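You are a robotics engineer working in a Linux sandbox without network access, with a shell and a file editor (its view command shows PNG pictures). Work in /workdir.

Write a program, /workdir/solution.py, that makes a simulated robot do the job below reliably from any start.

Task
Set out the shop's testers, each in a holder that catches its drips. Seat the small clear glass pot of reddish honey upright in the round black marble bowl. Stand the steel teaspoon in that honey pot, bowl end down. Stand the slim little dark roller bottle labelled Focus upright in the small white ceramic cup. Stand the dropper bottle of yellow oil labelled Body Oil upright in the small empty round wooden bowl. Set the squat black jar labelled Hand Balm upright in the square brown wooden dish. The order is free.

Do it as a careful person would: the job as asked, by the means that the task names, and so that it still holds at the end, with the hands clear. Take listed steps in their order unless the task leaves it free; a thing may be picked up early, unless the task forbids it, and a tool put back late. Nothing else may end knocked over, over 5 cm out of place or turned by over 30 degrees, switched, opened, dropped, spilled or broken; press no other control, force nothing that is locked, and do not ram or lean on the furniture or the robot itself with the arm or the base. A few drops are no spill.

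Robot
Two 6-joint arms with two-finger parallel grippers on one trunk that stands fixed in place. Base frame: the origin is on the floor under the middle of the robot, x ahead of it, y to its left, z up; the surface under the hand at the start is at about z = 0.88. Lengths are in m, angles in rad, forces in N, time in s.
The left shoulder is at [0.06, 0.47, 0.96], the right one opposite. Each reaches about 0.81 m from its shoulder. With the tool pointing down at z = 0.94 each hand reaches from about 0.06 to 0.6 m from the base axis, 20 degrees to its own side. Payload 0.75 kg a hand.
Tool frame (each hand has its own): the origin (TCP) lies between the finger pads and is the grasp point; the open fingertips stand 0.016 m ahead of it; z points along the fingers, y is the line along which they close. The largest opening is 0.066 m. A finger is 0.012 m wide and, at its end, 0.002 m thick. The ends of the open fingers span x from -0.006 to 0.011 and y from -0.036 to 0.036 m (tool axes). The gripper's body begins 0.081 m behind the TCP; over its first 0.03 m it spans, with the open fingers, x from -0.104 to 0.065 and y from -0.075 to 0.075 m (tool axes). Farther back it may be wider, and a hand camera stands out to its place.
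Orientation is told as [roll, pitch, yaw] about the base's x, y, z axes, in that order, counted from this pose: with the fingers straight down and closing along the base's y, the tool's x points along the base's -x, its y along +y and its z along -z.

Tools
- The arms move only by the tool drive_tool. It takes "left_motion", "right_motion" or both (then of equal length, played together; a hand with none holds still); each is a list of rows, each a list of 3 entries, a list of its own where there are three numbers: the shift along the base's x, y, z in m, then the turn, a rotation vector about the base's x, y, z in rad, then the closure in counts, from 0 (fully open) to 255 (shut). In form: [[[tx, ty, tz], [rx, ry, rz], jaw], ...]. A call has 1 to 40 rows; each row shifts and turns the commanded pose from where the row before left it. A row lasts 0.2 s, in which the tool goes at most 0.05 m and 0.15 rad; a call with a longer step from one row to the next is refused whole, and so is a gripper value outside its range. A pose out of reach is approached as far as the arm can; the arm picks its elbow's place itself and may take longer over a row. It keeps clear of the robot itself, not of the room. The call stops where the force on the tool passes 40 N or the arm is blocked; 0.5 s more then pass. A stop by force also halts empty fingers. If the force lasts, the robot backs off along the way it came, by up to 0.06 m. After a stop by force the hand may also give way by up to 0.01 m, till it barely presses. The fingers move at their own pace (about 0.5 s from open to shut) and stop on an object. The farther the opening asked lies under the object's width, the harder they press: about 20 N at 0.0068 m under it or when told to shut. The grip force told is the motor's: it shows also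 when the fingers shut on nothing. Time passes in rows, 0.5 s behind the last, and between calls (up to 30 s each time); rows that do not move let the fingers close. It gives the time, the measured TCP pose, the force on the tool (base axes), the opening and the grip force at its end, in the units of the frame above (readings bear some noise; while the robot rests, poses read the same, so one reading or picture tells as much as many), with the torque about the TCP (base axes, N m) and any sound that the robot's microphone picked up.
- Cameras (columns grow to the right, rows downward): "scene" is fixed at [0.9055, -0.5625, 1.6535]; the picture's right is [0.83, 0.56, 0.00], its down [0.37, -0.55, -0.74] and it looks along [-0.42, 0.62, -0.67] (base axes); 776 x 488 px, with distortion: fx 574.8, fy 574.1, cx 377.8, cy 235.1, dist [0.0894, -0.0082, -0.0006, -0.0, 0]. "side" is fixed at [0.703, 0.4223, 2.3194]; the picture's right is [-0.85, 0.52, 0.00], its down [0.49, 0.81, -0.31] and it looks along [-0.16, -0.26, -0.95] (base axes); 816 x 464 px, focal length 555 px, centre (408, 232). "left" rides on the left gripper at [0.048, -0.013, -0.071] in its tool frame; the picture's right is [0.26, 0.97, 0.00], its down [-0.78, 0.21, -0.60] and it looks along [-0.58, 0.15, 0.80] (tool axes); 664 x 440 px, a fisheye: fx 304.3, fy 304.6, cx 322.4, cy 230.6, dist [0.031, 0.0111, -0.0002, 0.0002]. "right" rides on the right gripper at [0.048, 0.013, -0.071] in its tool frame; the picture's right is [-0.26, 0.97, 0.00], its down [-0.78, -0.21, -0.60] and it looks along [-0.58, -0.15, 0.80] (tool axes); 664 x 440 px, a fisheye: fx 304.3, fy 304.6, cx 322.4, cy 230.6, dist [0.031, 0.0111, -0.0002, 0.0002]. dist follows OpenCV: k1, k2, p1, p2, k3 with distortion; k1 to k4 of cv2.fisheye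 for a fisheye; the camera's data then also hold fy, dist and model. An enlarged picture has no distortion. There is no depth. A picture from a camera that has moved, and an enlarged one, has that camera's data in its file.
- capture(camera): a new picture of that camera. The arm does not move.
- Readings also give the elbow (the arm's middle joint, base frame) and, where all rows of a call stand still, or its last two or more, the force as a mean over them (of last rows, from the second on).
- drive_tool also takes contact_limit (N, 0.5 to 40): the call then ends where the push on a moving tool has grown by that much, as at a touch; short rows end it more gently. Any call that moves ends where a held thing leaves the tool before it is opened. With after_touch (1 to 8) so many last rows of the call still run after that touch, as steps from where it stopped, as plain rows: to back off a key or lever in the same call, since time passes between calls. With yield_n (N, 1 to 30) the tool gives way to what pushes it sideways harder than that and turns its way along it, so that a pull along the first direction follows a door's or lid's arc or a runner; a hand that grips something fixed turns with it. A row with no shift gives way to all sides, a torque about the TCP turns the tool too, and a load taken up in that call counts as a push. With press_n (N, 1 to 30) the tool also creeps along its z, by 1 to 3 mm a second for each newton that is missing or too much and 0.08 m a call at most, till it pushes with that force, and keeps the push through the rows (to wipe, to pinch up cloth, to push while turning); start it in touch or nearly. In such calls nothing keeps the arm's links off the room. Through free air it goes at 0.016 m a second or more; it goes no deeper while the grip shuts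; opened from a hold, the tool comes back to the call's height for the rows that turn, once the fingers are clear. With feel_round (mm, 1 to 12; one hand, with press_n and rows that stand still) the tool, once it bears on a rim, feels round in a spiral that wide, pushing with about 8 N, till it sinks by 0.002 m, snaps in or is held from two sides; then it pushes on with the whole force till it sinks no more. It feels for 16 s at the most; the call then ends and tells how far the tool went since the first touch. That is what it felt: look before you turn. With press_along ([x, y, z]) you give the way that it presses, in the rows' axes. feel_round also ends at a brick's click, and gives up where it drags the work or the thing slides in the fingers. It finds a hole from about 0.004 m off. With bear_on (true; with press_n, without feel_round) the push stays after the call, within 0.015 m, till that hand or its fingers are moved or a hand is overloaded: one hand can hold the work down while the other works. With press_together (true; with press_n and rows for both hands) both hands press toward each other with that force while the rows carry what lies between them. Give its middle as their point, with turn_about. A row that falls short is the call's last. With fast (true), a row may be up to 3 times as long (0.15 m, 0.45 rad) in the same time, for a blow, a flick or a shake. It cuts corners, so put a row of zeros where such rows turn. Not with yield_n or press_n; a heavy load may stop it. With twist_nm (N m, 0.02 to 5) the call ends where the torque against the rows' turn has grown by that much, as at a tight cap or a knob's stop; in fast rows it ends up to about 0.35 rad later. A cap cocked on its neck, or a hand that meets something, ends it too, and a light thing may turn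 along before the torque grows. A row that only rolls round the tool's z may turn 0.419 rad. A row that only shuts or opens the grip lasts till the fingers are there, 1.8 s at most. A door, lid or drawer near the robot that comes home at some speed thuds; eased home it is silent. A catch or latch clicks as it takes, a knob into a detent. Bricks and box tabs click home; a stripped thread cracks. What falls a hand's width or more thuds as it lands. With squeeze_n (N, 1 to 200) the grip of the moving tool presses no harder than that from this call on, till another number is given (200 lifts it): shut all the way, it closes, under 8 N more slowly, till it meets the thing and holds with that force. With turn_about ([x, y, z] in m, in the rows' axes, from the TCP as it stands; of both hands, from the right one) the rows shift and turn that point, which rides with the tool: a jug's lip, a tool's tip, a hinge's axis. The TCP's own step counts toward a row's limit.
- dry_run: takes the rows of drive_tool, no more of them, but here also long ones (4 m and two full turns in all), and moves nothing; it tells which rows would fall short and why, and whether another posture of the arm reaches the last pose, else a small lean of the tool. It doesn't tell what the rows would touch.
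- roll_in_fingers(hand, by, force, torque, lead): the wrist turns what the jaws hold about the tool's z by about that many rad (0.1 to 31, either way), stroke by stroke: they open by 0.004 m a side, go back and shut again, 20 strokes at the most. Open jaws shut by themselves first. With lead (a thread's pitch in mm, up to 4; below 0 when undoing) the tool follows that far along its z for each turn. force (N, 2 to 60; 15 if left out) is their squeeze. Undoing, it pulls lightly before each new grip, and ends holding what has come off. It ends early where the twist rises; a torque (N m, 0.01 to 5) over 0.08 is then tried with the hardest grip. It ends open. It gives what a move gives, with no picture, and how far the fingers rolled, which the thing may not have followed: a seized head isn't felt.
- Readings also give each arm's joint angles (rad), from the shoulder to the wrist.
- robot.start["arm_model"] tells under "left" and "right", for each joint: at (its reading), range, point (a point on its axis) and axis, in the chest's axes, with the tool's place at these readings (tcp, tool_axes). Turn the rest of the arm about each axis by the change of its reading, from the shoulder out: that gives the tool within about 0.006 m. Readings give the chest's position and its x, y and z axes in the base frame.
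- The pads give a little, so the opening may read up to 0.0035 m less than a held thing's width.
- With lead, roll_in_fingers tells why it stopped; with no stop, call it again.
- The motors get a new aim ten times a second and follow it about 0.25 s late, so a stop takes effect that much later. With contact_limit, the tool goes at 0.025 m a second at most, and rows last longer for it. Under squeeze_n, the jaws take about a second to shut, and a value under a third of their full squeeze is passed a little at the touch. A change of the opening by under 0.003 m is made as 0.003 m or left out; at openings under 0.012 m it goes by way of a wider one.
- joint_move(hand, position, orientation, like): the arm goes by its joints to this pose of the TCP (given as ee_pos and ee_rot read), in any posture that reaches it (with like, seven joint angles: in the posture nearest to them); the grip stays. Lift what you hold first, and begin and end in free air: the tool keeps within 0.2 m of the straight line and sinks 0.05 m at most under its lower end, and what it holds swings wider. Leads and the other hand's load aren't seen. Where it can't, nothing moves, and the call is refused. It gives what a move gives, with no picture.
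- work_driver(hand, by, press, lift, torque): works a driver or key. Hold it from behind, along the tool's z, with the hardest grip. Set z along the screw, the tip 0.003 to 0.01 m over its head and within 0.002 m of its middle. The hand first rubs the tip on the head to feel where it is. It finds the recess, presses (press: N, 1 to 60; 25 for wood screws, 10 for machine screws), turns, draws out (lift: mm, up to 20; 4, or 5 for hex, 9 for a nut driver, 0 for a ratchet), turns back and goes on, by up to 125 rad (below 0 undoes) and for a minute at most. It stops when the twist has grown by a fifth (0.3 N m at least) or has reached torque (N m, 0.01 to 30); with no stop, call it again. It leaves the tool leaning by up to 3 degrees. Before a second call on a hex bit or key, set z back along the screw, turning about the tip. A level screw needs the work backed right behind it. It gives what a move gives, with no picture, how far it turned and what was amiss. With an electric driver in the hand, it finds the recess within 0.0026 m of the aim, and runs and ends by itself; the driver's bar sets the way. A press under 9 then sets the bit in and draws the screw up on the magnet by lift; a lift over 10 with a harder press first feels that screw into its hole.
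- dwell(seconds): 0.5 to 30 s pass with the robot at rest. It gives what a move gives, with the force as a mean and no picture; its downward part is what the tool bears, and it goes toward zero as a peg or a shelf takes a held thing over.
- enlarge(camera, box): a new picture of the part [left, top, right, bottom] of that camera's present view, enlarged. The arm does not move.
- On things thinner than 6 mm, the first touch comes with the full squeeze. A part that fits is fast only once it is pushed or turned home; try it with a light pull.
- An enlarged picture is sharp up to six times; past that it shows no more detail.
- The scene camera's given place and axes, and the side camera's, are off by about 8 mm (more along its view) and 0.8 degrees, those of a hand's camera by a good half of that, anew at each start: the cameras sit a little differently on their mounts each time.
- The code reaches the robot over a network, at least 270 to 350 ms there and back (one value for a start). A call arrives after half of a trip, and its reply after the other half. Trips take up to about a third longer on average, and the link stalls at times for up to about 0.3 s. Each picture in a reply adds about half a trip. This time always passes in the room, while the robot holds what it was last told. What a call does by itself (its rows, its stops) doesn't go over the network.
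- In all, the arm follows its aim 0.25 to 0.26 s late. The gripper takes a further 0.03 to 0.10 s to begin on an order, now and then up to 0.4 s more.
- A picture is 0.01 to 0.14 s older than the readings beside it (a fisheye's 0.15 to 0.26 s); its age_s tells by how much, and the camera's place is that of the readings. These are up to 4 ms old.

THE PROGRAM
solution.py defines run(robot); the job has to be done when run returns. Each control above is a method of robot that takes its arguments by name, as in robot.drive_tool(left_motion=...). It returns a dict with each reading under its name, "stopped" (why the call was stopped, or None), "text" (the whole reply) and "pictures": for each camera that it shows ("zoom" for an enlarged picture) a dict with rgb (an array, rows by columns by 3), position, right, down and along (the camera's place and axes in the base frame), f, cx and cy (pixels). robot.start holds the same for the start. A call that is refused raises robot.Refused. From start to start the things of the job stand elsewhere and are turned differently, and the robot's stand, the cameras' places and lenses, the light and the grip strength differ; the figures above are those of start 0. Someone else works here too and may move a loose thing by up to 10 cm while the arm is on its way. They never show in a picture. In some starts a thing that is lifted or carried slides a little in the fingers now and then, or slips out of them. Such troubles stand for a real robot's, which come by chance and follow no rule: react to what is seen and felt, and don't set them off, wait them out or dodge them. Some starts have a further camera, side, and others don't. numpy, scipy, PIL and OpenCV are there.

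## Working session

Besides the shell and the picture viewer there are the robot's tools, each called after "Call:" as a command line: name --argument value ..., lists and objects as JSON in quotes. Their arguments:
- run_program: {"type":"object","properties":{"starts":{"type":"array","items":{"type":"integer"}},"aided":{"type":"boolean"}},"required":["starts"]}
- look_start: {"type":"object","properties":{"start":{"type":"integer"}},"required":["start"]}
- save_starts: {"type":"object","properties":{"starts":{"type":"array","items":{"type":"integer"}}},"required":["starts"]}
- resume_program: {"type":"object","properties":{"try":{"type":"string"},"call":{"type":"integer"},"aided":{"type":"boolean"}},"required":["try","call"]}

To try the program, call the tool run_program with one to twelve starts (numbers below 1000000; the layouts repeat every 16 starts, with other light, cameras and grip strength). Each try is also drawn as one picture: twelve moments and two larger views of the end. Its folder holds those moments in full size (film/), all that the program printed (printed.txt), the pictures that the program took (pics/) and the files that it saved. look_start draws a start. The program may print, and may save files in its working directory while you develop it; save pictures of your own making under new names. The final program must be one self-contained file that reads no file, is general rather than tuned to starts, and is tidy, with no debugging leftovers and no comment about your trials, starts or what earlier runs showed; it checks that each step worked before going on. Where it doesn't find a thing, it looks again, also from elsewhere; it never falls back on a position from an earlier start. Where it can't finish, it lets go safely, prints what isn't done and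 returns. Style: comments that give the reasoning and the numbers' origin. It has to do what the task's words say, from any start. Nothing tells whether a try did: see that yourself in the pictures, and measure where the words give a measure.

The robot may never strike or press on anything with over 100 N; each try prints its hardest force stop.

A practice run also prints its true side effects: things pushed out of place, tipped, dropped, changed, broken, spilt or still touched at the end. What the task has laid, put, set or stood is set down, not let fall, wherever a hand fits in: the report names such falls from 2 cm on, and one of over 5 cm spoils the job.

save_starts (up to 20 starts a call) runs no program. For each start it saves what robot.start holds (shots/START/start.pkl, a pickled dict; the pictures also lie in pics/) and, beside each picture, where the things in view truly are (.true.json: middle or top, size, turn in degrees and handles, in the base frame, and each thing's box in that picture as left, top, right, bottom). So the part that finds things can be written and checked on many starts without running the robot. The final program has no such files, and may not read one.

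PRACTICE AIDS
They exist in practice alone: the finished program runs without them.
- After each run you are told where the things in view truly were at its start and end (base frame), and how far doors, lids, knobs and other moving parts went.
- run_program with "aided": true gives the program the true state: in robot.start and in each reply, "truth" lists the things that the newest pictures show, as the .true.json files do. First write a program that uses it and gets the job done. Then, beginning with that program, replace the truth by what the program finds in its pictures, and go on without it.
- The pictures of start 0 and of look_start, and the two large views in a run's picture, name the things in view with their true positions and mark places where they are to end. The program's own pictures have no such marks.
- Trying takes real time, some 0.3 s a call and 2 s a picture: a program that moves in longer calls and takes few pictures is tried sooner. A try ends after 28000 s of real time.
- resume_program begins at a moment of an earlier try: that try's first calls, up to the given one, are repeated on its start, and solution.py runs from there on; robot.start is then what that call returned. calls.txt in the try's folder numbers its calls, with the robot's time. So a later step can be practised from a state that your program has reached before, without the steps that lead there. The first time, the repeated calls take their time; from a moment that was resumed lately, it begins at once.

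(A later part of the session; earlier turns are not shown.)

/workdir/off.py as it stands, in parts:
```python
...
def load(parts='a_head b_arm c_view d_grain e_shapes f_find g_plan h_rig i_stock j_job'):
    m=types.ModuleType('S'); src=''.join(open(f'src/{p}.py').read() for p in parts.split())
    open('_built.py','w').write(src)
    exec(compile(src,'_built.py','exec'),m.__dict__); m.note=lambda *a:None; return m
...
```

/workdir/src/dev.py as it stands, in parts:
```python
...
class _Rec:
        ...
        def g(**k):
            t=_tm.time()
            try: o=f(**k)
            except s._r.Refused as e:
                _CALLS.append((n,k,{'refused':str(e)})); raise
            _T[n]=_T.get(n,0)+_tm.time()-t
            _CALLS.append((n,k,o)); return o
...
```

Call:
run_program --starts '[24,25,26,27,28,29,30,31,32,33,34,35]'

```text
start 24: the program ran to its end; ended at 757 s after 422 calls; force stops 0; side effects: none; picture: runs/011_start24/film.png
truly, at the start (base frame, m): glass honey pot middle [0.379, -0.002, 0.914], turned -94.0 degrees; black marble bowl top [0.5, 0.05, 0.899], turned -90.0 degrees; roller bottle middle [0.33, -0.07, 0.909], turned -90.0 degrees; cup top [0.484, -0.084, 0.885], turned -117.0 degrees; dropper bottle middle [0.34, 0.18, 0.923], turned -90.0 degrees; small bowl top [0.445, 0.208, 0.887], turned -152.0 degrees; hand balm jar middle [0.31, -0.18, 0.899], turned -90.0 degrees; square wooden dish top [0.513, -0.215, 0.886], turned 147.0 degrees; teaspoon middle [0.28, 0.017, 0.887], turned 86.0 degrees; honey pot top [0.379, -0.002, 0.885], turned -94.0 degrees; carved pedestal tray middle [0.811, 0.291, 0.984], turned -120.0 degrees; dropper cap middle [0.34, 0.18, 0.944], turned -90.0 degrees;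 salve jar lid middle [0.31, -0.18, 0.915], turned -90.0 degrees; small black cap middle [0.33, -0.07, 0.94], turned -90.0 degrees; white ceramic cup middle [0.484, -0.084, 0.9], turned -117.0 degrees; small wooden bowl middle [0.445, 0.208, 0.901], turned -152.0 degrees
truly, at the end (base frame, m): glass honey pot middle [0.499, 0.051, 0.933], turned -103.0 degrees; black marble bowl top [0.5, 0.05, 0.899], turned -90.0 degrees; roller bottle middle [0.484, -0.084, 0.914], turned -114.0 degrees; cup top [0.484, -0.084, 0.885], turned -117.0 degrees; dropper bottle middle [0.444, 0.209, 0.93], turned -79.0 degrees; small bowl top [0.445, 0.208, 0.887], turned -152.0 degrees; hand balm jar middle [0.513, -0.215, 0.905], turned -110.0 degrees; square wooden dish top [0.513, -0.215, 0.886], turned 147.0 degrees; teaspoon middle [0.519, 0.046, 0.959], turned 167.0 degrees; honey pot top [0.499, 0.051, 0.904], turned -103.0 degrees; carved pedestal tray middle [0.811, 0.291, 0.984], turned -120.0 degrees; dropper cap middle [0.444, 0.209, 0.951], turned -79.0 degrees; small wooden bowl middle [0.445, 0.208, 0.901], turned -152.0 degrees; small black cap middle [0.484, -0.084, 0.945], turned -114.0 degrees; salve jar lid middle [0.513, -0.215, 0.921], turned -110.0 degrees; white ceramic cup middle [0.484, -0.084, 0.9], turned -117.0 degrees
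All five testers stand in their holders.

start 25: the program ran to its end; ended at 1739 s after 743 calls; force stops 0; side effects: honey pot tipped; teaspoon is still touched; something was spilt; picture: runs/011_start25/film.png
truly, at the start (base frame, m): glass honey pot middle [0.339, 0.085, 0.914], turned 72.0 degrees; black marble bowl top [0.463, 0.053, 0.899], turned 89.0 degrees; roller bottle middle [0.33, -0.07, 0.909], turned -90.0 degrees; cup top [0.408, -0.108, 0.885], turned -143.0 degrees; dropper bottle middle [0.34, 0.18, 0.923], turned -90.0 degrees; small bowl top [0.451, 0.208, 0.887], turned -75.0 degrees; hand balm jar middle [0.31, -0.18, 0.899], turned -90.0 degrees; square wooden dish top [0.412, -0.314, 0.886], turned 104.0 degrees; teaspoon middle [0.305, 0.007, 0.887], turned 0.0 degrees; honey pot top [0.339, 0.085, 0.885], turned 72.0 degrees; carved pedestal tray middle [0.811, 0.291, 0.984], turned -120.0 degrees; dropper cap middle [0.34, 0.18, 0.944], turned -90.0 degrees; salve jar lid middle [0.31, -0.18, 0.915], turned -90.0 degrees; small black cap middle [0.33, -0.07, 0.94], turned -90.0 degrees; white ceramic cup middle [0.408, -0.108, 0.9], turned -143.0 degrees; square wooden dish middle [0.412, -0.314, 0.89], turned 104.0 degrees
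truly, at the end (base frame, m): glass honey pot middle [0.427, 0.062, 0.938], turned 12.0 degrees; black marble bowl top [0.463, 0.053, 0.899], turned 89.0 degrees; roller bottle middle [0.404, -0.109, 0.914], turned -101.0 degrees; cup top [0.408, -0.108, 0.885], turned -143.0 degrees; dropper bottle middle [0.45, 0.209, 0.93], turned -77.0 degrees; small bowl top [0.451, 0.208, 0.887], turned -75.0 degrees; hand balm jar middle [0.412, -0.316, 0.905], turned -116.0 degrees; square wooden dish top [0.412, -0.315, 0.886], turned 104.0 degrees; teaspoon middle [0.12, 0.202, 1.088], turned 135.0 degrees; honey pot top [0.45, 0.059, 0.921], turned 12.0 degrees; carved pedestal tray middle [0.811, 0.291, 0.984], turned -120.0 degrees; small black cap middle [0.404, -0.109, 0.945], turned -101.0 degrees; dropper cap middle [0.45, 0.209, 0.951], turned -77.0 degrees; salve jar lid middle [0.412, -0.316, 0.921], turned -116.0 degrees; white ceramic cup middle [0.408, -0.108, 0.9], turned -143.0 degrees; square wooden dish middle [0.412, -0.315, 0.89], turned 104.0 degrees
Looking again: the teaspoon has been moved.
Looking again: the teaspoon has slipped out.
Looking again: the honey pot is not to be seen.
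Looking again: the honey pot is not to be seen.
Looking again: the honey pot is not to be seen.
Looking again: the honey pot is not to be seen.
Looking again: the honey pot is not to be seen.
Looking again: the honey pot is not to be seen.
Looking again: the honey pot is not to be seen.
Looking again: the honey pot is not to be seen.
Looking again: the honey pot is not to be seen.
Not done: the honey pot is not seen standing in the black marble bowl.
Not done: the teaspoon has fallen into the honey pot.

start 26: the program ran to its end; ended at 783 s after 423 calls; force stops 0; side effects: none; picture: runs/011_start26/film.png
truly, at the start (base frame, m): glass honey pot middle [0.306, 0.104, 0.914], turned 21.0 degrees; black marble bowl top [0.491, 0.031, 0.899], turned -18.0 degrees; roller bottle middle [0.33, -0.07, 0.909], turned -90.0 degrees; cup top [0.468, -0.115, 0.885], turned -2.0 degrees; dropper bottle middle [0.34, 0.18, 0.923], turned -90.0 degrees; small bowl top [0.442, 0.242, 0.887], turned -125.0 degrees; hand balm jar middle [0.31, -0.18, 0.899], turned -90.0 degrees; square wooden dish top [0.473, -0.261, 0.886], turned 175.0 degrees; teaspoon middle [0.268, -0.041, 0.887], turned 70.0 degrees; honey pot top [0.306, 0.104, 0.885], turned 21.0 degrees; carved pedestal tray middle [0.811, 0.291, 0.984], turned -120.0 degrees; small black cap middle [0.33, -0.07, 0.94], turned -90.0 degrees; dropper cap middle [0.34, 0.18, 0.944], turned -90.0 degrees; salve jar lid middle [0.31, -0.18, 0.915], turned -90.0 degrees; white ceramic cup middle [0.468, -0.115, 0.9], turned -2.0 degrees; black marble bowl middle [0.491, 0.031, 0.902], turned -18.0 degrees
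truly, at the end (base frame, m): glass honey pot middle [0.492, 0.031, 0.933], turned -29.0 degrees; black marble bowl top [0.491, 0.031, 0.899], turned -18.0 degrees; roller bottle middle [0.467, -0.115, 0.914], turned -95.0 degrees; cup top [0.468, -0.115, 0.885], turned -2.0 degrees; dropper bottle middle [0.442, 0.242, 0.93], turned -75.0 degrees; small bowl top [0.442, 0.242, 0.887], turned -125.0 degrees; hand balm jar middle [0.471, -0.262, 0.905], turned -110.0 degrees; square wooden dish top [0.473, -0.261, 0.886], turned 175.0 degrees; teaspoon middle [0.508, 0.044, 0.959], turned -140.0 degrees; honey pot top [0.492, 0.031, 0.904], turned -29.0 degrees; carved pedestal tray middle [0.811, 0.291, 0.984], turned -120.0 degrees; dropper cap middle [0.442, 0.242, 0.951], turned -75.0 degrees; small black cap middle [0.467, -0.115, 0.945], turned -95.0 degrees; small wooden bowl middle [0.442, 0.242, 0.901], turned -125.0 degrees; salve jar lid middle [0.471, -0.262, 0.921], turned -110.0 degrees; white ceramic cup middle [0.468, -0.115, 0.9], turned -2.0 degrees
truly, parts that move: right pine drawer slides from 0 (shut) to 100 (open) mm: 90 at the start, 90 to 90 on the way, 90 at the end
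All five testers stand in their holders.

start 27: the program ran to its end; ended at 775 s after 443 calls; force stops 0; side effects: none; picture: runs/011_start27/film.png
truly, at the start (base frame, m): glass honey pot middle [0.358, 0.005, 0.914], turned -68.0 degrees; black marble bowl top [0.55, -0.05, 0.899], turned -90.0 degrees; roller bottle middle [0.38, -0.17, 0.909], turned -90.0 degrees; cup top [0.475, -0.177, 0.885], turned -8.0 degrees; dropper bottle middle [0.39, 0.08, 0.923], turned -90.0 degrees; small bowl top [0.476, 0.212, 0.887], turned 40.0 degrees; hand balm jar middle [0.36, -0.28, 0.899], turned -90.0 degrees; square wooden dish top [0.471, -0.327, 0.886], turned 116.0 degrees; teaspoon middle [0.392, -0.084, 0.887], turned -4.0 degrees; honey pot top [0.358, 0.005, 0.885], turned -68.0 degrees; carved pedestal tray middle [0.861, 0.191, 0.984], turned -120.0 degrees; small black cap middle [0.38, -0.17, 0.94], turned -90.0 degrees; dropper cap middle [0.39, 0.08, 0.944], turned -90.0 degrees; salve jar lid middle [0.36, -0.28, 0.915], turned -90.0 degrees; white ceramic cup middle [0.475, -0.177, 0.9], turned -8.0 degrees; square wooden dish middle [0.471, -0.327, 0.89], turned 116.0 degrees
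truly, at the end (base frame, m): glass honey pot middle [0.545, -0.055, 0.933], turned -86.0 degrees; black marble bowl top [0.55, -0.05, 0.899], turned -90.0 degrees; roller bottle middle [0.474, -0.178, 0.914], turned -98.0 degrees; cup top [0.475, -0.177, 0.885], turned -8.0 degrees; dropper bottle middle [0.475, 0.212, 0.93], turned -72.0 degrees; small bowl top [0.476, 0.212, 0.887], turned 40.0 degrees; hand balm jar middle [0.47, -0.327, 0.905], turned -104.0 degrees; square wooden dish top [0.47, -0.327, 0.886], turned 116.0 degrees; teaspoon middle [0.56, -0.041, 0.959], turned -141.0 degrees; honey pot top [0.545, -0.055, 0.904], turned -86.0 degrees; carved pedestal tray middle [0.861, 0.191, 0.984], turned -120.0 degrees; dropper cap middle [0.475, 0.212, 0.951], turned -72.0 degrees; small black cap middle [0.474, -0.178, 0.945], turned -98.0 degrees; white ceramic cup middle [0.475, -0.177, 0.9], turned -8.0 degrees; small wooden bowl middle [0.476, 0.212, 0.901], turned 40.0 degrees; salve jar lid middle [0.47, -0.327, 0.921], turned -104.0 degrees
All five testers stand in their holders.

start 28: the program ran to its end; ended at 823 s after 433 calls; force stops 0; side effects: none; picture: runs/011_start28/film.png
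truly, at the start (base frame, m): glass honey pot middle [0.373, 0.049, 0.914], turned 64.0 degrees; black marble bowl top [0.544, 0.034, 0.899], turned 160.0 degrees; roller bottle middle [0.38, -0.12, 0.909], turned -90.0 degrees; cup top [0.566, -0.128, 0.885], turned -180.0 degrees; dropper bottle middle [0.39, 0.13, 0.923], turned -90.0 degrees; small bowl top [0.504, 0.289, 0.887], turned -139.0 degrees; hand balm jar middle [0.36, -0.23, 0.899], turned -90.0 degrees; square wooden dish top [0.56, -0.291, 0.886], turned -91.0 degrees; teaspoon middle [0.318, -0.082, 0.887], turned -72.0 degrees; honey pot top [0.373, 0.049, 0.885], turned 64.0 degrees; carved pedestal tray middle [0.861, 0.241, 0.984], turned -120.0 degrees; small black cap middle [0.38, -0.12, 0.94], turned -90.0 degrees; dropper cap middle [0.39, 0.13, 0.944], turned -90.0 degrees; salve jar lid middle [0.36, -0.23, 0.915], turned -90.0 degrees; black marble bowl middle [0.544, 0.034, 0.902], turned 160.0 degrees; white ceramic cup middle [0.566, -0.128, 0.9], turned -180.0 degrees
truly, at the end (base frame, m): glass honey pot middle [0.541, 0.038, 0.933], turned 21.0 degrees; black marble bowl top [0.544, 0.034, 0.899], turned 160.0 degrees; roller bottle middle [0.566, -0.128, 0.914], turned -113.0 degrees; cup top [0.566, -0.128, 0.885], turned 180.0 degrees; dropper bottle middle [0.501, 0.29, 0.93], turned -66.0 degrees; small bowl top [0.504, 0.289, 0.887], turned -139.0 degrees; hand balm jar middle [0.558, -0.292, 0.905], turned -109.0 degrees; square wooden dish top [0.56, -0.291, 0.886], turned -91.0 degrees; teaspoon middle [0.553, 0.021, 0.959], turned 124.0 degrees; honey pot top [0.541, 0.038, 0.904], turned 21.0 degrees; carved pedestal tray middle [0.861, 0.241, 0.984], turned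 -120.0 degrees; dropper cap middle [0.501, 0.29, 0.951], turned -66.0 degrees; small wooden bowl middle [0.504, 0.289, 0.901], turned -139.0 degrees
All five testers stand in their holders.

start 29: the simulator could not run this start; take another

start 30: the simulator could not run this start; take another

start 31: the simulator could not run this start; take another

start 32: the program ran to its end; ended at 795 s after 440 calls; force stops 0; side effects: none; picture: runs/011_start32/film.png
truly, at the start (base frame, m): glass honey pot middle [0.294, 0.081, 0.914], turned 113.0 degrees; black marble bowl top [0.483, 0.052, 0.899], turned -2.0 degrees; roller bottle middle [0.33, -0.07, 0.909], turned -90.0 degrees; cup top [0.508, -0.086, 0.885], turned 55.0 degrees; dropper bottle middle [0.34, 0.18, 0.923], turned -90.0 degrees; small bowl top [0.465, 0.222, 0.887], turned -2.0 degrees; hand balm jar middle [0.31, -0.18, 0.899], turned -90.0 degrees; square wooden dish top [0.45, -0.262, 0.886], turned 95.0 degrees; teaspoon middle [0.37, -0.016, 0.887], turned 92.0 degrees; honey pot top [0.294, 0.081, 0.885], turned 113.0 degrees; carved pedestal tray middle [0.811, 0.291, 0.984], turned -120.0 degrees; dropper cap middle [0.34, 0.18, 0.944], turned -90.0 degrees; small black cap middle [0.33, -0.07, 0.94], turned -90.0 degrees; salve jar lid middle [0.31, -0.18, 0.915], turned -90.0 degrees; small wooden bowl middle [0.465, 0.222, 0.901], turned -2.0 degrees; black marble bowl middle [0.483, 0.052, 0.902], turned -2.0 degrees
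truly, at the end (base frame, m): glass honey pot middle [0.481, 0.052, 0.933], turned 97.0 degrees; black marble bowl top [0.483, 0.052, 0.899], turned -2.0 degrees; roller bottle middle [0.507, -0.087, 0.914], turned -107.0 degrees; cup top [0.508, -0.086, 0.885], turned 55.0 degrees; dropper bottle middle [0.464, 0.222, 0.93], turned -72.0 degrees; small bowl top [0.465, 0.222, 0.887], turned -2.0 degrees; hand balm jar middle [0.451, -0.261, 0.905], turned -112.0 degrees; square wooden dish top [0.45, -0.262, 0.886], turned 95.0 degrees; teaspoon middle [0.493, 0.07, 0.959], turned -127.0 degrees; honey pot top [0.481, 0.052, 0.904], turned 97.0 degrees; carved pedestal tray middle [0.811, 0.291, 0.984], turned -120.0 degrees; dropper cap middle [0.464, 0.222, 0.951], turned -72.0 degrees; salve jar lid middle [0.451, -0.261, 0.921], turned -112.0 degrees; square wooden dish middle [0.45, -0.262, 0.89], turned 95.0 degrees; small wooden bowl middle [0.465, 0.222, 0.901], turned -2.0 degrees; small black cap middle [0.507, -0.087, 0.945], turned -107.0 degrees
truly, parts that move: right pine drawer slides from 0 (shut) to 100 (open) mm: 90 at the start, 90 to 90 on the way, 90 at the end
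All five testers stand in their holders.

start 33: the program ran to its end; ended at 772 s after 419 calls; force stops 0; side effects: none; picture: runs/011_start33/film.png
truly, at the start (base frame, m): glass honey pot middle [0.413, 0.142, 0.914], turned 8.0 degrees; black marble bowl top [0.612, 0.137, 0.899], turned -161.0 degrees; roller bottle middle [0.43, -0.02, 0.909], turned -90.0 degrees; cup top [0.574, -0.057, 0.885], turned 36.0 degrees; dropper bottle middle [0.44, 0.23, 0.923], turned -90.0 degrees; small bowl top [0.56, 0.323, 0.887], turned -18.0 degrees; hand balm jar middle [0.41, -0.13, 0.899], turned -90.0 degrees; square wooden dish top [0.424, -0.221, 0.886], turned -29.0 degrees; teaspoon middle [0.367, -0.01, 0.887], turned -87.0 degrees; honey pot top [0.413, 0.142, 0.885], turned 8.0 degrees; carved pedestal tray middle [0.911, 0.341, 0.984], turned -120.0 degrees; salve jar lid middle [0.41, -0.13, 0.915], turned -90.0 degrees; small black cap middle [0.43, -0.02, 0.94], turned -90.0 degrees; dropper cap middle [0.44, 0.23, 0.944], turned -90.0 degrees; square wooden dish middle [0.424, -0.221, 0.89], turned -29.0 degrees; white ceramic cup middle [0.574, -0.057, 0.9], turned 36.0 degrees
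truly, at the end (base frame, m): glass honey pot middle [0.611, 0.138, 0.933], turned -11.0 degrees; black marble bowl top [0.612, 0.137, 0.899], turned -161.0 degrees; roller bottle middle [0.575, -0.059, 0.914], turned -91.0 degrees; cup top [0.574, -0.057, 0.885], turned 36.0 degrees; dropper bottle middle [0.56, 0.323, 0.93], turned -75.0 degrees; small bowl top [0.56, 0.323, 0.887], turned -18.0 degrees; hand balm jar middle [0.422, -0.223, 0.905], turned -140.0 degrees; square wooden dish top [0.424, -0.221, 0.886], turned -29.0 degrees; teaspoon middle [0.629, 0.127, 0.959], turned 150.0 degrees; honey pot top [0.611, 0.138, 0.904], turned -11.0 degrees; carved pedestal tray middle [0.911, 0.341, 0.984], turned -120.0 degrees; salve jar lid middle [0.422, -0.223, 0.921], turned -140.0 degrees; square wooden dish middle [0.424, -0.221, 0.89], turned -29.0 degrees
truly, parts that move: kitchen scale tare button slides from 0 (shut) to 2 (open) mm: -0 at the start, -0 to -0 on the way, -0 at the end
All five testers stand in their holders.

start 34: the simulator could not run this start; take another

start 35: the program ran to its end; ended at 795 s after 431 calls; force stops 0; side effects: none; picture: runs/011_start35/film.png
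truly, at the start (base frame, m): glass honey pot middle [0.334, -0.022, 0.914], turned 86.0 degrees; black marble bowl top [0.512, -0.008, 0.899], turned -10.0 degrees; roller bottle middle [0.33, -0.17, 0.909], turned -90.0 degrees; cup top [0.455, -0.22, 0.885], turned 152.0 degrees; dropper bottle middle [0.34, 0.08, 0.923], turned -90.0 degrees; small bowl top [0.429, 0.17, 0.887], turned -83.0 degrees; hand balm jar middle [0.31, -0.28, 0.899], turned -90.0 degrees; square wooden dish top [0.482, -0.333, 0.886], turned -104.0 degrees; teaspoon middle [0.316, -0.111, 0.887], turned 161.0 degrees; honey pot top [0.334, -0.022, 0.885], turned 86.0 degrees; carved pedestal tray middle [0.811, 0.191, 0.984], turned -120.0 degrees; dropper cap middle [0.34, 0.08, 0.944], turned -90.0 degrees; salve jar lid middle [0.31, -0.28, 0.915], turned -90.0 degrees; small black cap middle [0.33, -0.17, 0.94], turned -90.0 degrees; white ceramic cup middle [0.455, -0.22, 0.9], turned 152.0 degrees; square wooden dish middle [0.482, -0.333, 0.89], turned -104.0 degrees
truly, at the end (base frame, m): glass honey pot middle [0.511, -0.01, 0.933], turned 72.0 degrees; black marble bowl top [0.512, -0.008, 0.899], turned -10.0 degrees; roller bottle middle [0.454, -0.221, 0.914], turned -126.0 degrees; cup top [0.455, -0.22, 0.885], turned 152.0 degrees; dropper bottle middle [0.427, 0.171, 0.93], turned -74.0 degrees; small bowl top [0.428, 0.17, 0.887], turned -83.0 degrees; hand balm jar middle [0.482, -0.333, 0.905], turned -110.0 degrees; square wooden dish top [0.482, -0.333, 0.886], turned -104.0 degrees; teaspoon middle [0.527, 0.004, 0.959], turned -135.0 degrees; honey pot top [0.511, -0.01, 0.904], turned 72.0 degrees; carved pedestal tray middle [0.811, 0.191, 0.984],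 turned -120.0 degrees; dropper cap middle [0.427, 0.171, 0.951], turned -74.0 degrees; small black cap middle [0.454, -0.221, 0.945], turned -126.0 degrees; small wooden bowl middle [0.428, 0.17, 0.901], turned -83.0 degrees; white ceramic cup middle [0.455, -0.22, 0.9], turned 152.0 degrees; salve jar lid middle [0.482, -0.333, 0.921], turned -110.0 degrees
All five testers stand in their holders.
```

```bash
cd /workdir; python sm.py 011 2>&1 | grep -v "^ .*\(pot\|jar\|rol\|dro\) [lr] [0-9.]* q[0-9]* q[0-9]* q[0-9]*\( q[0-9]*\)* sink" | cut -c1-260; python lg.py 011_start25 "in hand,trouble,plan,gripped,held scores,sink,find" 320 470 | cut -c1-200
```

```text
011_start24 True shots 10  mar89 cup105 woo73 dis65 pot84 jar105 dro76 rol107 spo108
  326 spo l 6.4 q84 q44 q35 q50 q32 sink -5.2 Fspo[0.14, 0.83]
  max err [2. 5. 9.] trim fails 5 max trim 2.1
011_start25 True shots 10  mar91 cup123 woo83 dis62 pot73 jar100 dro81 rol109 spo89
  181 rol r 17.8 q93(@216 o17.8 s1 r-3) q94 q88 q76 sink 0.9 Frol[0.86]
  326 spo l [350 moved spoon 1.02] !!350 the teaspoon has been moved
  360 spo l 6.3 q67 q44 q48 q40 q51 sink -3.4 !!436 the teaspoon has slipped out Fpot[0.11, 0.0, 0.04]LOOSE Fspo[0.08, 0.46] Fpot[0.24, 0.0, 0.05]LOOSE !!473 the honey pot is not to be seen Fpot[0.15, 0.0, 0.15]LOOSE Fpot[0.26, 0.0, 0.04]LOOSE !!503 the honey 
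  max err [ 8. 12. 14.] trim fails 0 max trim 3.1
011_start26 True shots 10  mar98 cup114 woo71 dis68 pot81 jar103 dro78 rol105 spo95
  105 jar r 45.3 q97 q84(@159 o45.7 s6 r-12) q92 sink 0.1 Fjar[0.94]
  327 spo r 6.7 q86 q39 q39 q46 q38 sink -1.4 Fspo[0.07, 0.86]
  max err [2. 4. 5.] trim fails 0 max trim 3.3
011_start27 True shots 8  mar105 cup118 woo90 dis66 pot91 jar100 dro87 rol116 spo114
  36 pot r 60.6 q100 q92 q101 q97(@92 o60.6 s5 r-0) q98 sink -2.2 Fpot[1.02]
  346 spo r 6.4 q77 q34 q36 q29 q30 sink 0.7 Fspo[0.29, 0.17, 0.79]
  max err [4. 3. 9.] trim fails 0 max trim 2.0
011_start28 True shots 10  mar97 cup119 woo64 dis72 pot80 jar100 dro79 rol104 spo103
  334 spo l 6.5 q97 q50(@382 o6.3 s4 r2) q48(@388 o6.3 s5 r-0) q61 q52 sink -1.2 Fspo[0.0, 1.03]
  max err [3. 3. 6.] trim fails 0 max trim 4.1
011_start32 True shots 10  mar95 cup115 woo83 dis70 pot91 jar106 dro82 rol107 spo113
  105 jar r 45.5 q86(@151 o45.9 s4 r-9) q97 q92 q88 sink 0.1 Fjar[1.07]
  338 spo r 6.7 q70 q35 q36 q42 q27 sink -0.5 Fspo[0.09, 0.79]
  max err [6. 4. 7.] trim fails 0 max trim 2.4
011_start33 True shots 10  mar84 cup117 woo73 dis54 pot73 jar86 dro73 rol106 spo101
  327 spo l 6.3 q72(@369 o6.3 s5 r-0) q51 q43 q45 q46 sink -0.2 Fspo[0.25, 0.14, 1.11]
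  max err [3. 6. 6.] trim fails 0 max trim 4.2
011_start35 True shots 10  mar95 cup125 woo82 dis66 pot80 jar93 dro82 rol115 spo116
  333 spo r 6.4 q77 q30 q27 q23 q31 sink -0.5 Fspo[0.29, 0.22, 0.59]
  max err [4. 4. 8.] trim fails 0 max trim 2.4
326 find dropper [0.98] True [446.6 209.5 887. ]
326 plan spoon 7.7 left (array([283.2,   6. , 886.5]), array([-180.,  -25.])) ('pot', False, array([-18. ,   0. ,   6.5]), 0.028)
350 trouble the teaspoon has been moved
360 plan spoon 8.1 left (array([321.4, -52. , 886.5]), array([-181.6,  -30. ])) ('pot', False, array([-18. ,   0. ,   6.5]), 0.028)
398 gripped spoon 0.0063
403 held scores [0.6, 0.7, 0.7, 0.73, 0.71]
403 in hand spoon 6.3 q0.67 [ 1.5  0.  -1.7] -0.0
410 held scores [0.37, 0.49, 0.4, 0.49, 0.51]
410 in hand spoon 6.3 q0.44 [-2.5 -0.   1.1] -0.0
416 held scores [0.45, 0.54, 0.57, 0.57, 0.56]
416 in hand spoon 6.3 q0.48 [-0.8 -0.  -1.2] -0.0
422 in hand spoon 6.3 q0.40 [0. 0. 0.] 0.0
427 in hand spoon 6.3 q0.51 [0. 0. 0.] 0.0
428 sink 5.4 0.0
429 sink 4.4 1.0
430 sink 1.5 0.1
431 sink -0.8 0.0
432 sink -1.6 1.2
433 sink -3.0 1.8
434 sink -3.1 3.7
435 sink -3.4 5.4
436 trouble the teaspoon has slipped out
449 find pot [0.11, 0.0, 0.04] False False
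451 find spoon [0.08, 0.46] True [460.4  53.4 959.8]
```

View /workdir/runs/011_start25/film.png

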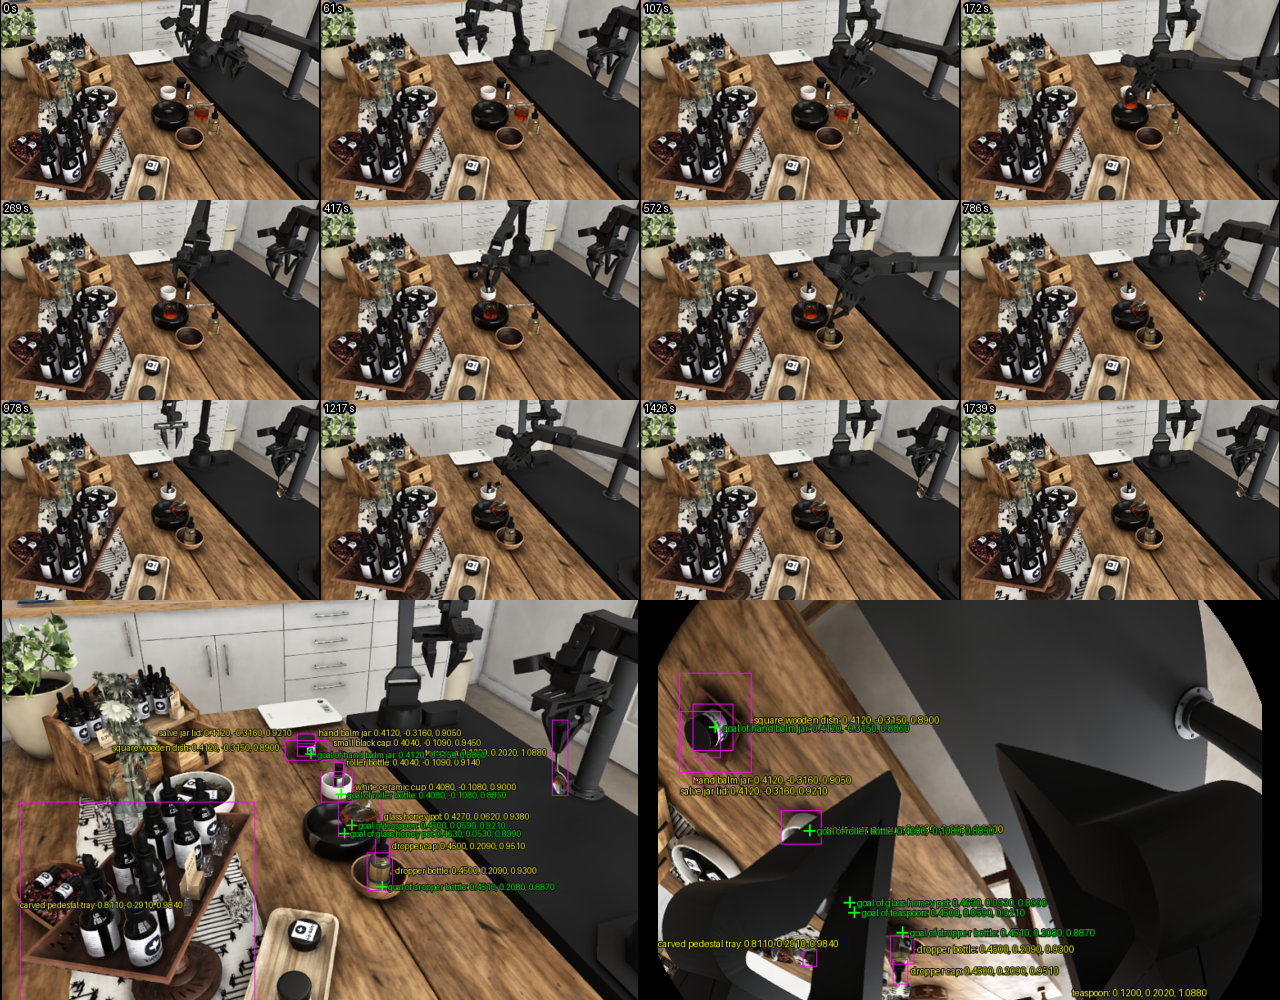

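```bash
cd /workdir && cat > t36.py <<'E'
import pickle,sys,numpy as np
start,calls,notes=pickle.load(open(f'runs/{sys.argv[1]}/log.pkl','rb'))
for i in range(int(sys.argv[2]),int(sys.argv[3])):
    n,k,o=calls[i]
    if n=='drive_tool':
        s=list(k)[0].split('_')[0]; rows=k[s+'_motion']
        print(i,s,len(rows),'dz %.1f'%(1000*sum(r[0][2] for r in rows)),'jaw',rows[-1][2],'op %.1f'%(1000*o[s+'_opening']),'ff',o[s+'_finger_force'],'F',o[s+'_force'],'z %.1f'%(1000*o[s+'_ee_pos'][2]),o.get('sound',''))
E
python t36.py 011_start25 395 442; python t36.py 011_start24 398 412; cat > t37.py <<'E'
import pickle,sys,glob,numpy as np,gc
for f in sorted(glob.glob('runs/01[01]_*/log.pkl')):
    start,calls,notes=pickle.load(open(f,'rb'))
    c=[n[0] for n in notes if n[1]=='sink']; g=[n for n in notes if n[1]=='gripped' and n[2]=='spoon']
    if not g: continue
    c=[x for x in c if x>g[-1][0]]; out=[]
    for i in range(c[0]-1,c[-1]+1):
        n,k,o=calls[i]; s=list(k)[0].split('_')[0]; out.append('%.1f'%(1000*o[s+'_opening']))
    print(f[5:16],' '.join(out),'|',' '.join('%.0f/%.0f'%(1000*n[2],1000*n[3]) for n in notes if n[1]=='sink' and n[0]>g[-1][0]))
    del start,calls,notes; gc.collect()
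E
python t37.py
```

```text
396 left 10 dz 0.0 jaw 255 op 6.3 ff 9.0 F [-2.8, 8.5, 4.8] z 896.7 
397 left 3 dz 0.0 jaw 255 op 6.3 ff 9.0 F [-4.0, 6.7, 4.5] z 896.7 
398 left 8 dz 45.5 jaw 255 op 6.3 ff 9.0 F [-1.3, 3.6, -9.5] z 910.8 
399 left 4 dz 21.1 jaw 255 op 6.3 ff 9.3 F [-2.5, 4.9, -10.1] z 930.8 
403 left 3 dz 39.7 jaw 255 op 6.3 ff 9.7 F [-1.8, 5.1, -10.4] z 972.0 
404 left 21 dz 28.9 jaw 255 op 6.3 ff 9.5 F [14.8, -29.0, 7.6] z 1011.3 
405 left 15 dz 22.4 jaw 255 op 6.3 ff 9.3 F [17.1, -18.9, 7.4] z 1034.8 
406 left 17 dz 41.1 jaw 255 op 6.3 ff 9.3 F [2.2, -1.1, 6.2] z 1093.5 
410 left 3 dz -10.0 jaw 255 op 6.3 ff 9.2 F [5.2, -5.1, 9.3] z 1081.2 
411 left 6 dz 12.8 jaw 255 op 6.3 ff 9.2 F [15.8, -18.5, 7.1] z 1074.1 
412 left 3 dz -10.8 jaw 255 op 6.3 ff 9.3 F [15.4, -16.6, 6.3] z 1064.3 
416 left 6 dz -30.6 jaw 255 op 6.3 ff 8.5 F [3.7, -4.0, 7.5] z 1055.1 
417 left 3 dz -10.8 jaw 255 op 6.3 ff 9.3 F [4.0, -3.9, 7.5] z 1043.4 
418 left 3 dz -9.2 jaw 255 op 6.3 ff 9.2 F [-0.5, -0.7, 3.8] z 1034.4 
422 left 3 dz -13.7 jaw 255 op 6.3 ff 9.5 F [3.6, -3.8, 6.4] z 1021.6 
423 left 3 dz -15.4 jaw 255 op 6.3 ff 9.2 F [3.6, -3.0, 7.2] z 1006.1 
427 left 2 dz -1.9 jaw 255 op 6.3 ff 9.0 F [-0.6, 2.4, 4.5] z 1001.9 
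428 left 2 dz -2.2 jaw 255 op 6.3 ff 9.4 F [2.5, -2.2, 6.4] z 1000.9 
429 left 2 dz -2.0 jaw 255 op 6.3 ff 9.0 F [5.5, -6.9, 7.5] z 997.9 
430 left 3 dz -3.2 jaw 255 op 6.3 ff 8.7 F [-0.4, 1.8, 4.2] z 995.7 
431 left 3 dz -1.8 jaw 255 op 6.3 ff 8.6 F [-5.2, 6.2, 3.6] z 994.9 
432 left 2 dz -2.1 jaw 255 op 1.8 ff 28.1 F [4.3, -2.9, 7.1] z 993.4 
433 left 3 dz -2.9 jaw 255 op 1.8 ff 28.0 F [3.8, -0.7, 3.9] z 993.3 
434 left 2 dz -2.0 jaw 255 op 1.8 ff 27.9 F [0.2, 2.4, 4.0] z 993.0 
435 left 2 dz 5.4 jaw 255 op 1.8 ff 27.9 F [3.0, 1.4, 1.3] z 992.5 
436 left 3 dz 0.0 jaw 255 op 1.8 ff 27.7 F [2.9, 1.2, 2.3] z 992.5 
437 left 3 dz 41.0 jaw 255 op 1.8 ff 27.8 F [0.0, 0.2, -9.1] z 1004.9 
438 left 9 dz 22.2 jaw 255 op 1.8 ff 28.0 F [11.6, -14.0, 3.4] z 1044.3 
439 left 8 dz 33.4 jaw 255 op 1.8 ff 28.4 F [7.6, -13.1, 5.3] z 1083.8 
440 left 9 dz 26.1 jaw 255 op 1.8 ff 27.9 F [4.0, -10.2, 3.5] z 1113.4 
398 left 2 dz -2.6 jaw 255 op 6.4 ff 26.2 F [-1.3, 1.1, 5.2] z 989.2 
399 left 3 dz -1.5 jaw 255 op 6.4 ff 26.4 F [1.9, -2.1, 7.7] z 988.2 
400 left 2 dz -2.0 jaw 255 op 6.4 ff 26.0 F [2.6, 0.0, 5.7] z 986.9 
401 left 3 dz -2.8 jaw 255 op 6.4 ff 26.2 F [2.3, -2.5, 7.9] z 986.2 
402 left 2 dz 5.2 jaw 255 op 6.4 ff 26.2 F [2.5, -2.1, 3.8] z 985.4 
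403 left 8 dz 0.0 jaw 147 op 28.4 ff 0.1 F [-2.6, 4.3, -0.4] z 984.4 
404 left 7 dz 39.4 jaw 147 op 28.4 ff 0.0 F [0.3, 1.0, -8.4] z 993.2 
405 left 4 dz 16.1 jaw 147 op 28.4 ff 0.0 F [-0.7, 0.6, -9.0] z 1008.4 
406 left 4 dz 13.7 jaw 147 op 28.4 ff 0.0 F [4.3, -5.0, -6.3] z 1023.0 
407 left 4 dz 11.0 jaw 147 op 28.4 ff 0.0 F [1.4, -3.1, -8.2] z 1033.9 
408 left 4 dz 12.9 jaw 147 op 28.4 ff 0.1 F [0.2, 0.9, -9.1] z 1046.3 
010_start18 6.7 6.7 6.7 6.7 6.7 6.7 6.7 6.7 6.7 | 5/0 5/2 0/0 -0/1 -2/1 -4/2 -4/3 -5/5
010_start19 6.2 6.2 6.2 6.2 6.2 6.2 6.2 6.2 6.2 6.2 | 8/0 4/0 3/1 1/1 1/3 -0/4 -4/2 -5/3 -5/4
010_start20 6.8 6.8 6.8 6.8 7.0 7.0 6.8 | 7/0 4/0 3/0 2/2 2/3 2/5
010_start21 6.6 6.6 6.6 6.6 6.6 6.6 6.6 6.6 6.6 6.6 | 7/0 4/0 -0/0 -2/1 -2/2 -5/1 -7/1 -7/3 -8/5
010_start22 6.3 6.3 6.3 6.3 6.3 6.3 6.3 | 6/0 5/1 2/0 1/0 1/2 0/4
010_start23 5.9 5.9 5.9 5.9 5.9 5.9 5.9 | 9/0 3/0 3/2 1/2 1/4 2/6
011_start24 6.4 6.4 6.4 6.4 6.4 6.4 6.4 6.4 6.4 6.4 6.4 | 8/0 6/0 4/1 2/0 2/2 -1/2 -2/2 -3/3 -4/4 -5/5
011_start25 6.3 6.3 6.3 6.3 6.3 1.8 1.8 1.8 1.8 | 5/0 4/1 2/0 -1/0 -2/1 -3/2 -3/4 -3/5
011_start26 6.7 6.7 6.7 6.7 6.7 6.7 6.6 | 7/0 2/0 1/1 1/2 -1/3 -1/4
011_start27 6.4 6.4 6.4 6.4 6.2 6.2 6.2 6.2 | 9/1 8/1 6/2 4/1 1/1 1/2 1/4
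011_start28 6.3 6.3 6.3 6.3 6.3 6.3 6.3 6.3 6.1 6.1 | 10/0 10/2 5/0 4/1 1/0 1/2 1/4 -1/4 -1/6
011_start32 6.7 6.7 6.7 6.7 6.7 6.7 6.7 6.7 6.7 | 12/1 10/2 8/1 3/0 3/2 -0/1 -0/3 -1/4
011_start33 6.3 6.3 6.3 6.3 6.3 6.3 6.3 | 7/0 3/0 2/1 2/3 2/6 -0/5
011_start35 6.4 6.4 6.4 6.4 6.4 6.4 6.4 6.4 | 8/0 5/0 4/1 3/2 1/2 1/4 -1/4
```

```bash
cd /workdir && cat > t37.py <<'E'
import pickle,sys,glob,numpy as np,gc
for f in sorted(glob.glob('runs/00[89]_*/log.pkl')+glob.glob('runs/01[01]_*/log.pkl')):
    start,calls,notes=pickle.load(open(f,'rb')); out=[]
    for g in [n for n in notes if n[1]=='gripped']:
        n,k,o=calls[g[0]-1]; s=list(k)[0].split('_')[0]
        out.append('%s%s %.1f/%.0f'%(g[2][:3],s[0],1000*g[3],o[s+'_finger_force']))
    low=sorted({(round(1000*o[s+'_opening'],1),round(o[s+'_finger_force'])) for n,k,o in calls if n=='drive_tool' and 'left_opening' in o for s in ('left','right') if o[s+'_opening']<.004})
    print(f[5:17],' '.join(out),low[:4])
    del start,calls,notes; gc.collect()
E
python t37.py
```

```text
008_start11/ potr 60.0/28 jarr 44.8/27 rolr 18.0/29 drol 40.0/28 spor 6.4/22 []
008_start12/ potl 60.9/32 jarr 44.9/32 drol 40.1/32 rolr 17.3/29 spor 6.6/11 []
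008_start14/ rolr 18.2/25 drol 40.0/27 potl 58.2/27 jarr 45.1/27 rolr 18.2/20 spor 6.7/9 []
008_start15/ potr 57.4/24 jarr 45.1/23 rolr 18.1/23 drol 40.2/23 spor 6.2/21 spor 6.2/21 [(0.0, 18), (0.0, 19), (0.0, 20)]
008_start16/ potl 57.9/26 rolr 17.8/26 drol 40.3/26 potl 60.1/26 spor 5.9/26 spor 6.2/17 [(0.0, 20), (0.0, 21), (0.0, 22)]
008_start17/ potl 61.2/32 jarr 44.8/32 rolr 18.2/25 drol 39.0/32 spol 6.7/11 []
009_start100 potl 60.2/26 jarr 45.4/28 rolr 18.2/24 drol 38.4/27 rolr 18.2/24 spor 6.4/22 spor 6.7/8 [(0.0, 20), (0.0, 21), (0.0, 22), (0.0, 23)]
009_start101 potl 60.2/28 jarr 45.2/28 rolr 18.2/22 drol 39.9/25 jarr 56.4/28 jarr 44.7/28 spol 6.3/21 spor 6.3/29 [(0.0, 20), (0.0, 21), (0.0, 22), (0.0, 23)]
009_start102 potr 60.5/24 jarr 45.1/24 rolr 18.2/18 drol 39.9/25 potr 59.2/24 drol 39.2/25 spol 6.6/8 spol 6.6/19 [(0.0, 17), (0.0, 18), (0.0, 19), (0.0, 20)]
010_start18/ potr 58.3/21 jarr 45.4/21 rolr 17.5/16 drol 40.2/21 spor 6.7/7 []
010_start19/ potr 59.7/32 jarr 44.5/28 rolr 16.8/33 drol 39.4/32 spor 6.2/24 []
010_start20/ potl 60.2/24 jarr 45.2/24 rolr 18.0/25 drol 37.6/24 spol 6.6/10 spol 7.0/6 []
010_start21/ potl 60.8/31 jarr 45.2/33 rolr 17.9/24 drol 39.8/29 spol 6.6/10 []
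010_start22/ potr 60.7/32 jarr 45.1/33 rolr 18.1/27 drol 40.0/31 spol 6.3/28 []
010_start23/ potl 57.3/33 jarr 45.2/31 rolr 17.9/24 drol 39.8/33 spor 6.2/28 []
011_start24/ potl 60.5/33 jarr 45.3/33 rolr 17.8/28 drol 40.0/31 spol 6.4/26 []
011_start25/ potl 60.9/27 jarr 45.5/28 rolr 17.8/20 drol 40.3/27 spol 6.3/9 [(1.8, 27), (1.8, 28), (1.8, 29)]
011_start26/ potl 61.1/33 jarr 45.3/31 rolr 18.1/28 drol 40.0/32 spor 6.7/6 []
011_start27/ potr 60.6/24 jarr 45.1/24 rolr 18.2/22 drol 40.2/24 spor 6.4/21 []
011_start28/ potl 61.3/32 jarr 44.9/33 rolr 18.3/28 drol 40.1/32 spol 6.5/12 []
011_start32/ potl 58.5/22 jarr 45.5/22 rolr 18.1/16 drol 40.3/22 spor 6.7/8 []
011_start33/ potl 60.6/33 jarr 45.0/31 rolr 18.1/27 drol 38.9/32 spol 6.3/28 []
011_start35/ potr 59.2/23 jarr 44.8/22 rolr 17.2/17 drol 39.6/23 spor 6.4/18 []
```

```bash
cd /workdir && python lg.py 011_start26 "gripped" 320 470 | cut -c1-200; python t36.py 011_start26 360 372; sed -n 366,372p runs/011_start26/calls.txt | cut -c1-200; cp solution.py keep_011.py
```

```text
368 gripped spoon 0.0067
360 right 3 dz -13.4 jaw 147 op 28.2 ff 0.1 F [2.7, 2.0, 6.9] z 907.7 
361 right 3 dz -13.6 jaw 147 op 28.2 ff 0.0 F [-0.4, 2.8, 6.1] z 894.1 
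365 right 3 dz 3.9 jaw 147 op 28.2 ff 0.0 F [-7.9, -12.3, -0.1] z 893.8 
366 right 10 dz 0.0 jaw 255 op 6.7 ff 7.5 F [-3.0, -4.6, 1.5] z 894.0 
367 right 3 dz 0.0 jaw 255 op 6.7 ff 6.3 F [-2.2, -4.0, 3.2] z 894.0 
368 right 6 dz 31.4 jaw 255 op 6.7 ff 6.7 F [0.2, -0.4, -10.0] z 908.7 
369 right 4 dz 20.3 jaw 255 op 6.7 ff 7.2 F [3.3, 7.1, -4.5] z 929.4 
366 662.7 s drive_tool
367 671.4 s drive_tool
368 673.0 s drive_tool
369 675.2 s drive_tool
370 677.1 s drive_tool
371 677.6 s capture
372 678.5 s enlarge
```

```bash
cd /workdir && cat > solution.py <<'E'
import numpy as np
def run(robot):
    def go(jaws,**k):
        o=robot.drive_tool(right_motion=[[[0,0,0],[0,0,0],int(j)] for j in jaws],**k)
        return '%.1f/%.0f'%(1000*o['right_opening'],o['right_finger_force'])
    def J(mm): return round(255*(1-mm/66))
    def opn(): go([J(28)]*3,squeeze_n=200)
    for name,f in [
      ('A',lambda:[go([J(w) for w in np.linspace(28,0,9)[1:]]+[255]*2),go([255]*3)]),
      ('B12',lambda:[go([J(w) for w in np.linspace(28,12,6)[1:]]+[J(12)]*2),go([255]*3)]),
      ('B16',lambda:[go([J(w) for w in np.linspace(28,16,5)[1:]]+[J(16)]*2),go([255]*3)]),
      ('C',lambda:[go([J(w) for w in np.linspace(28,0,9)[1:]]+[255]*2),go([255]*3,squeeze_n=40)]),
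      ('D',lambda:[go([255]*3,squeeze_n=40),go([255]*3)]),
      ('E',lambda:[go([255]*3)]),
      ]:
        out=[]
        for i in range(5):
            out.append(' '.join(f())); opn()
        print(name,' | '.join(out))
E
```

```text
(no output)
```

Call:
resume_program --try "011_start26" --call 366

```text
start 26: the program ran to its end; ended at 853 s after 85 calls; force stops 0; side effects: none; picture: runs/012_start26/film.png
truly, at the start (base frame, m): glass honey pot middle [0.306, 0.104, 0.914], turned 21.0 degrees; black marble bowl top [0.491, 0.031, 0.899], turned -18.0 degrees; roller bottle middle [0.33, -0.07, 0.909], turned -90.0 degrees; cup top [0.468, -0.115, 0.885], turned -2.0 degrees; dropper bottle middle [0.34, 0.18, 0.923], turned -90.0 degrees; small bowl top [0.442, 0.242, 0.887], turned -125.0 degrees; hand balm jar middle [0.31, -0.18, 0.899], turned -90.0 degrees; square wooden dish top [0.473, -0.261, 0.886], turned 175.0 degrees; teaspoon middle [0.268, -0.041, 0.887], turned 70.0 degrees; honey pot top [0.306, 0.104, 0.885], turned 21.0 degrees; carved pedestal tray middle [0.811, 0.291, 0.984], turned -120.0 degrees; small black cap middle [0.33, -0.07, 0.94], turned -90.0 degrees; dropper cap middle [0.34, 0.18, 0.944], turned -90.0 degrees; salve jar lid middle [0.31, -0.18, 0.915], turned -90.0 degrees; white ceramic cup middle [0.468, -0.115, 0.9], turned -2.0 degrees; black marble bowl middle [0.491, 0.031, 0.902], turned -18.0 degrees
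truly, at the end (base frame, m): glass honey pot middle [0.492, 0.031, 0.933], turned -29.0 degrees; black marble bowl top [0.491, 0.031, 0.899], turned -18.0 degrees; roller bottle middle [0.467, -0.115, 0.914], turned -95.0 degrees; cup top [0.468, -0.115, 0.885], turned -2.0 degrees; dropper bottle middle [0.442, 0.242, 0.93], turned -75.0 degrees; small bowl top [0.442, 0.242, 0.887], turned -125.0 degrees; hand balm jar middle [0.471, -0.262, 0.905], turned -110.0 degrees; square wooden dish top [0.473, -0.261, 0.886], turned 175.0 degrees; teaspoon middle [0.268, -0.04, 0.887], turned 71.0 degrees; honey pot top [0.492, 0.031, 0.904], turned -29.0 degrees; carved pedestal tray middle [0.811, 0.291, 0.984], turned -120.0 degrees; white ceramic cup middle [0.468, -0.115, 0.9], turned -2.0 degrees; small black cap middle [0.467, -0.115, 0.945], turned -95.0 degrees; black marble bowl middle [0.491, 0.031, 0.902], turned -18.0 degrees; salve jar lid middle [0.471, -0.262, 0.921], turned -110.0 degrees; square wooden dish middle [0.473, -0.261, 0.89], turned 175.0 degrees
truly, parts that move: right pine drawer slides from 0 (shut) to 100 (open) mm: 90 at the start, 90 to 90 on the way, 90 at the end
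A 6.7/8 6.7/7 | 6.5/12 6.5/12 | 6.1/29 6.1/29 | 6.5/11 6.5/11 | 6.1/30 6.1/30
B12 12.2/0 6.0/33 | 11.5/0 6.0/33 | 11.7/0 6.0/33 | 12.4/0 6.0/33 | 11.8/0 6.0/33
B16 16.1/0 6.0/33 | 16.1/0 6.0/33 | 16.2/0 6.0/33 | 16.1/0 6.0/33 | 15.9/0 6.0/33
C 6.6/9 6.6/9 | 6.0/30 6.0/30 | 6.5/12 6.5/13 | 6.5/11 6.5/11 | 6.5/12 6.5/12
D 6.1/33 6.1/33 | 6.0/33 6.0/33 | 6.1/33 6.1/33 | 6.1/33 6.1/33 | 6.1/33 6.1/33
E 6.0/33 | 6.0/33 | 6.0/33 | 6.0/33 | 6.0/33
```

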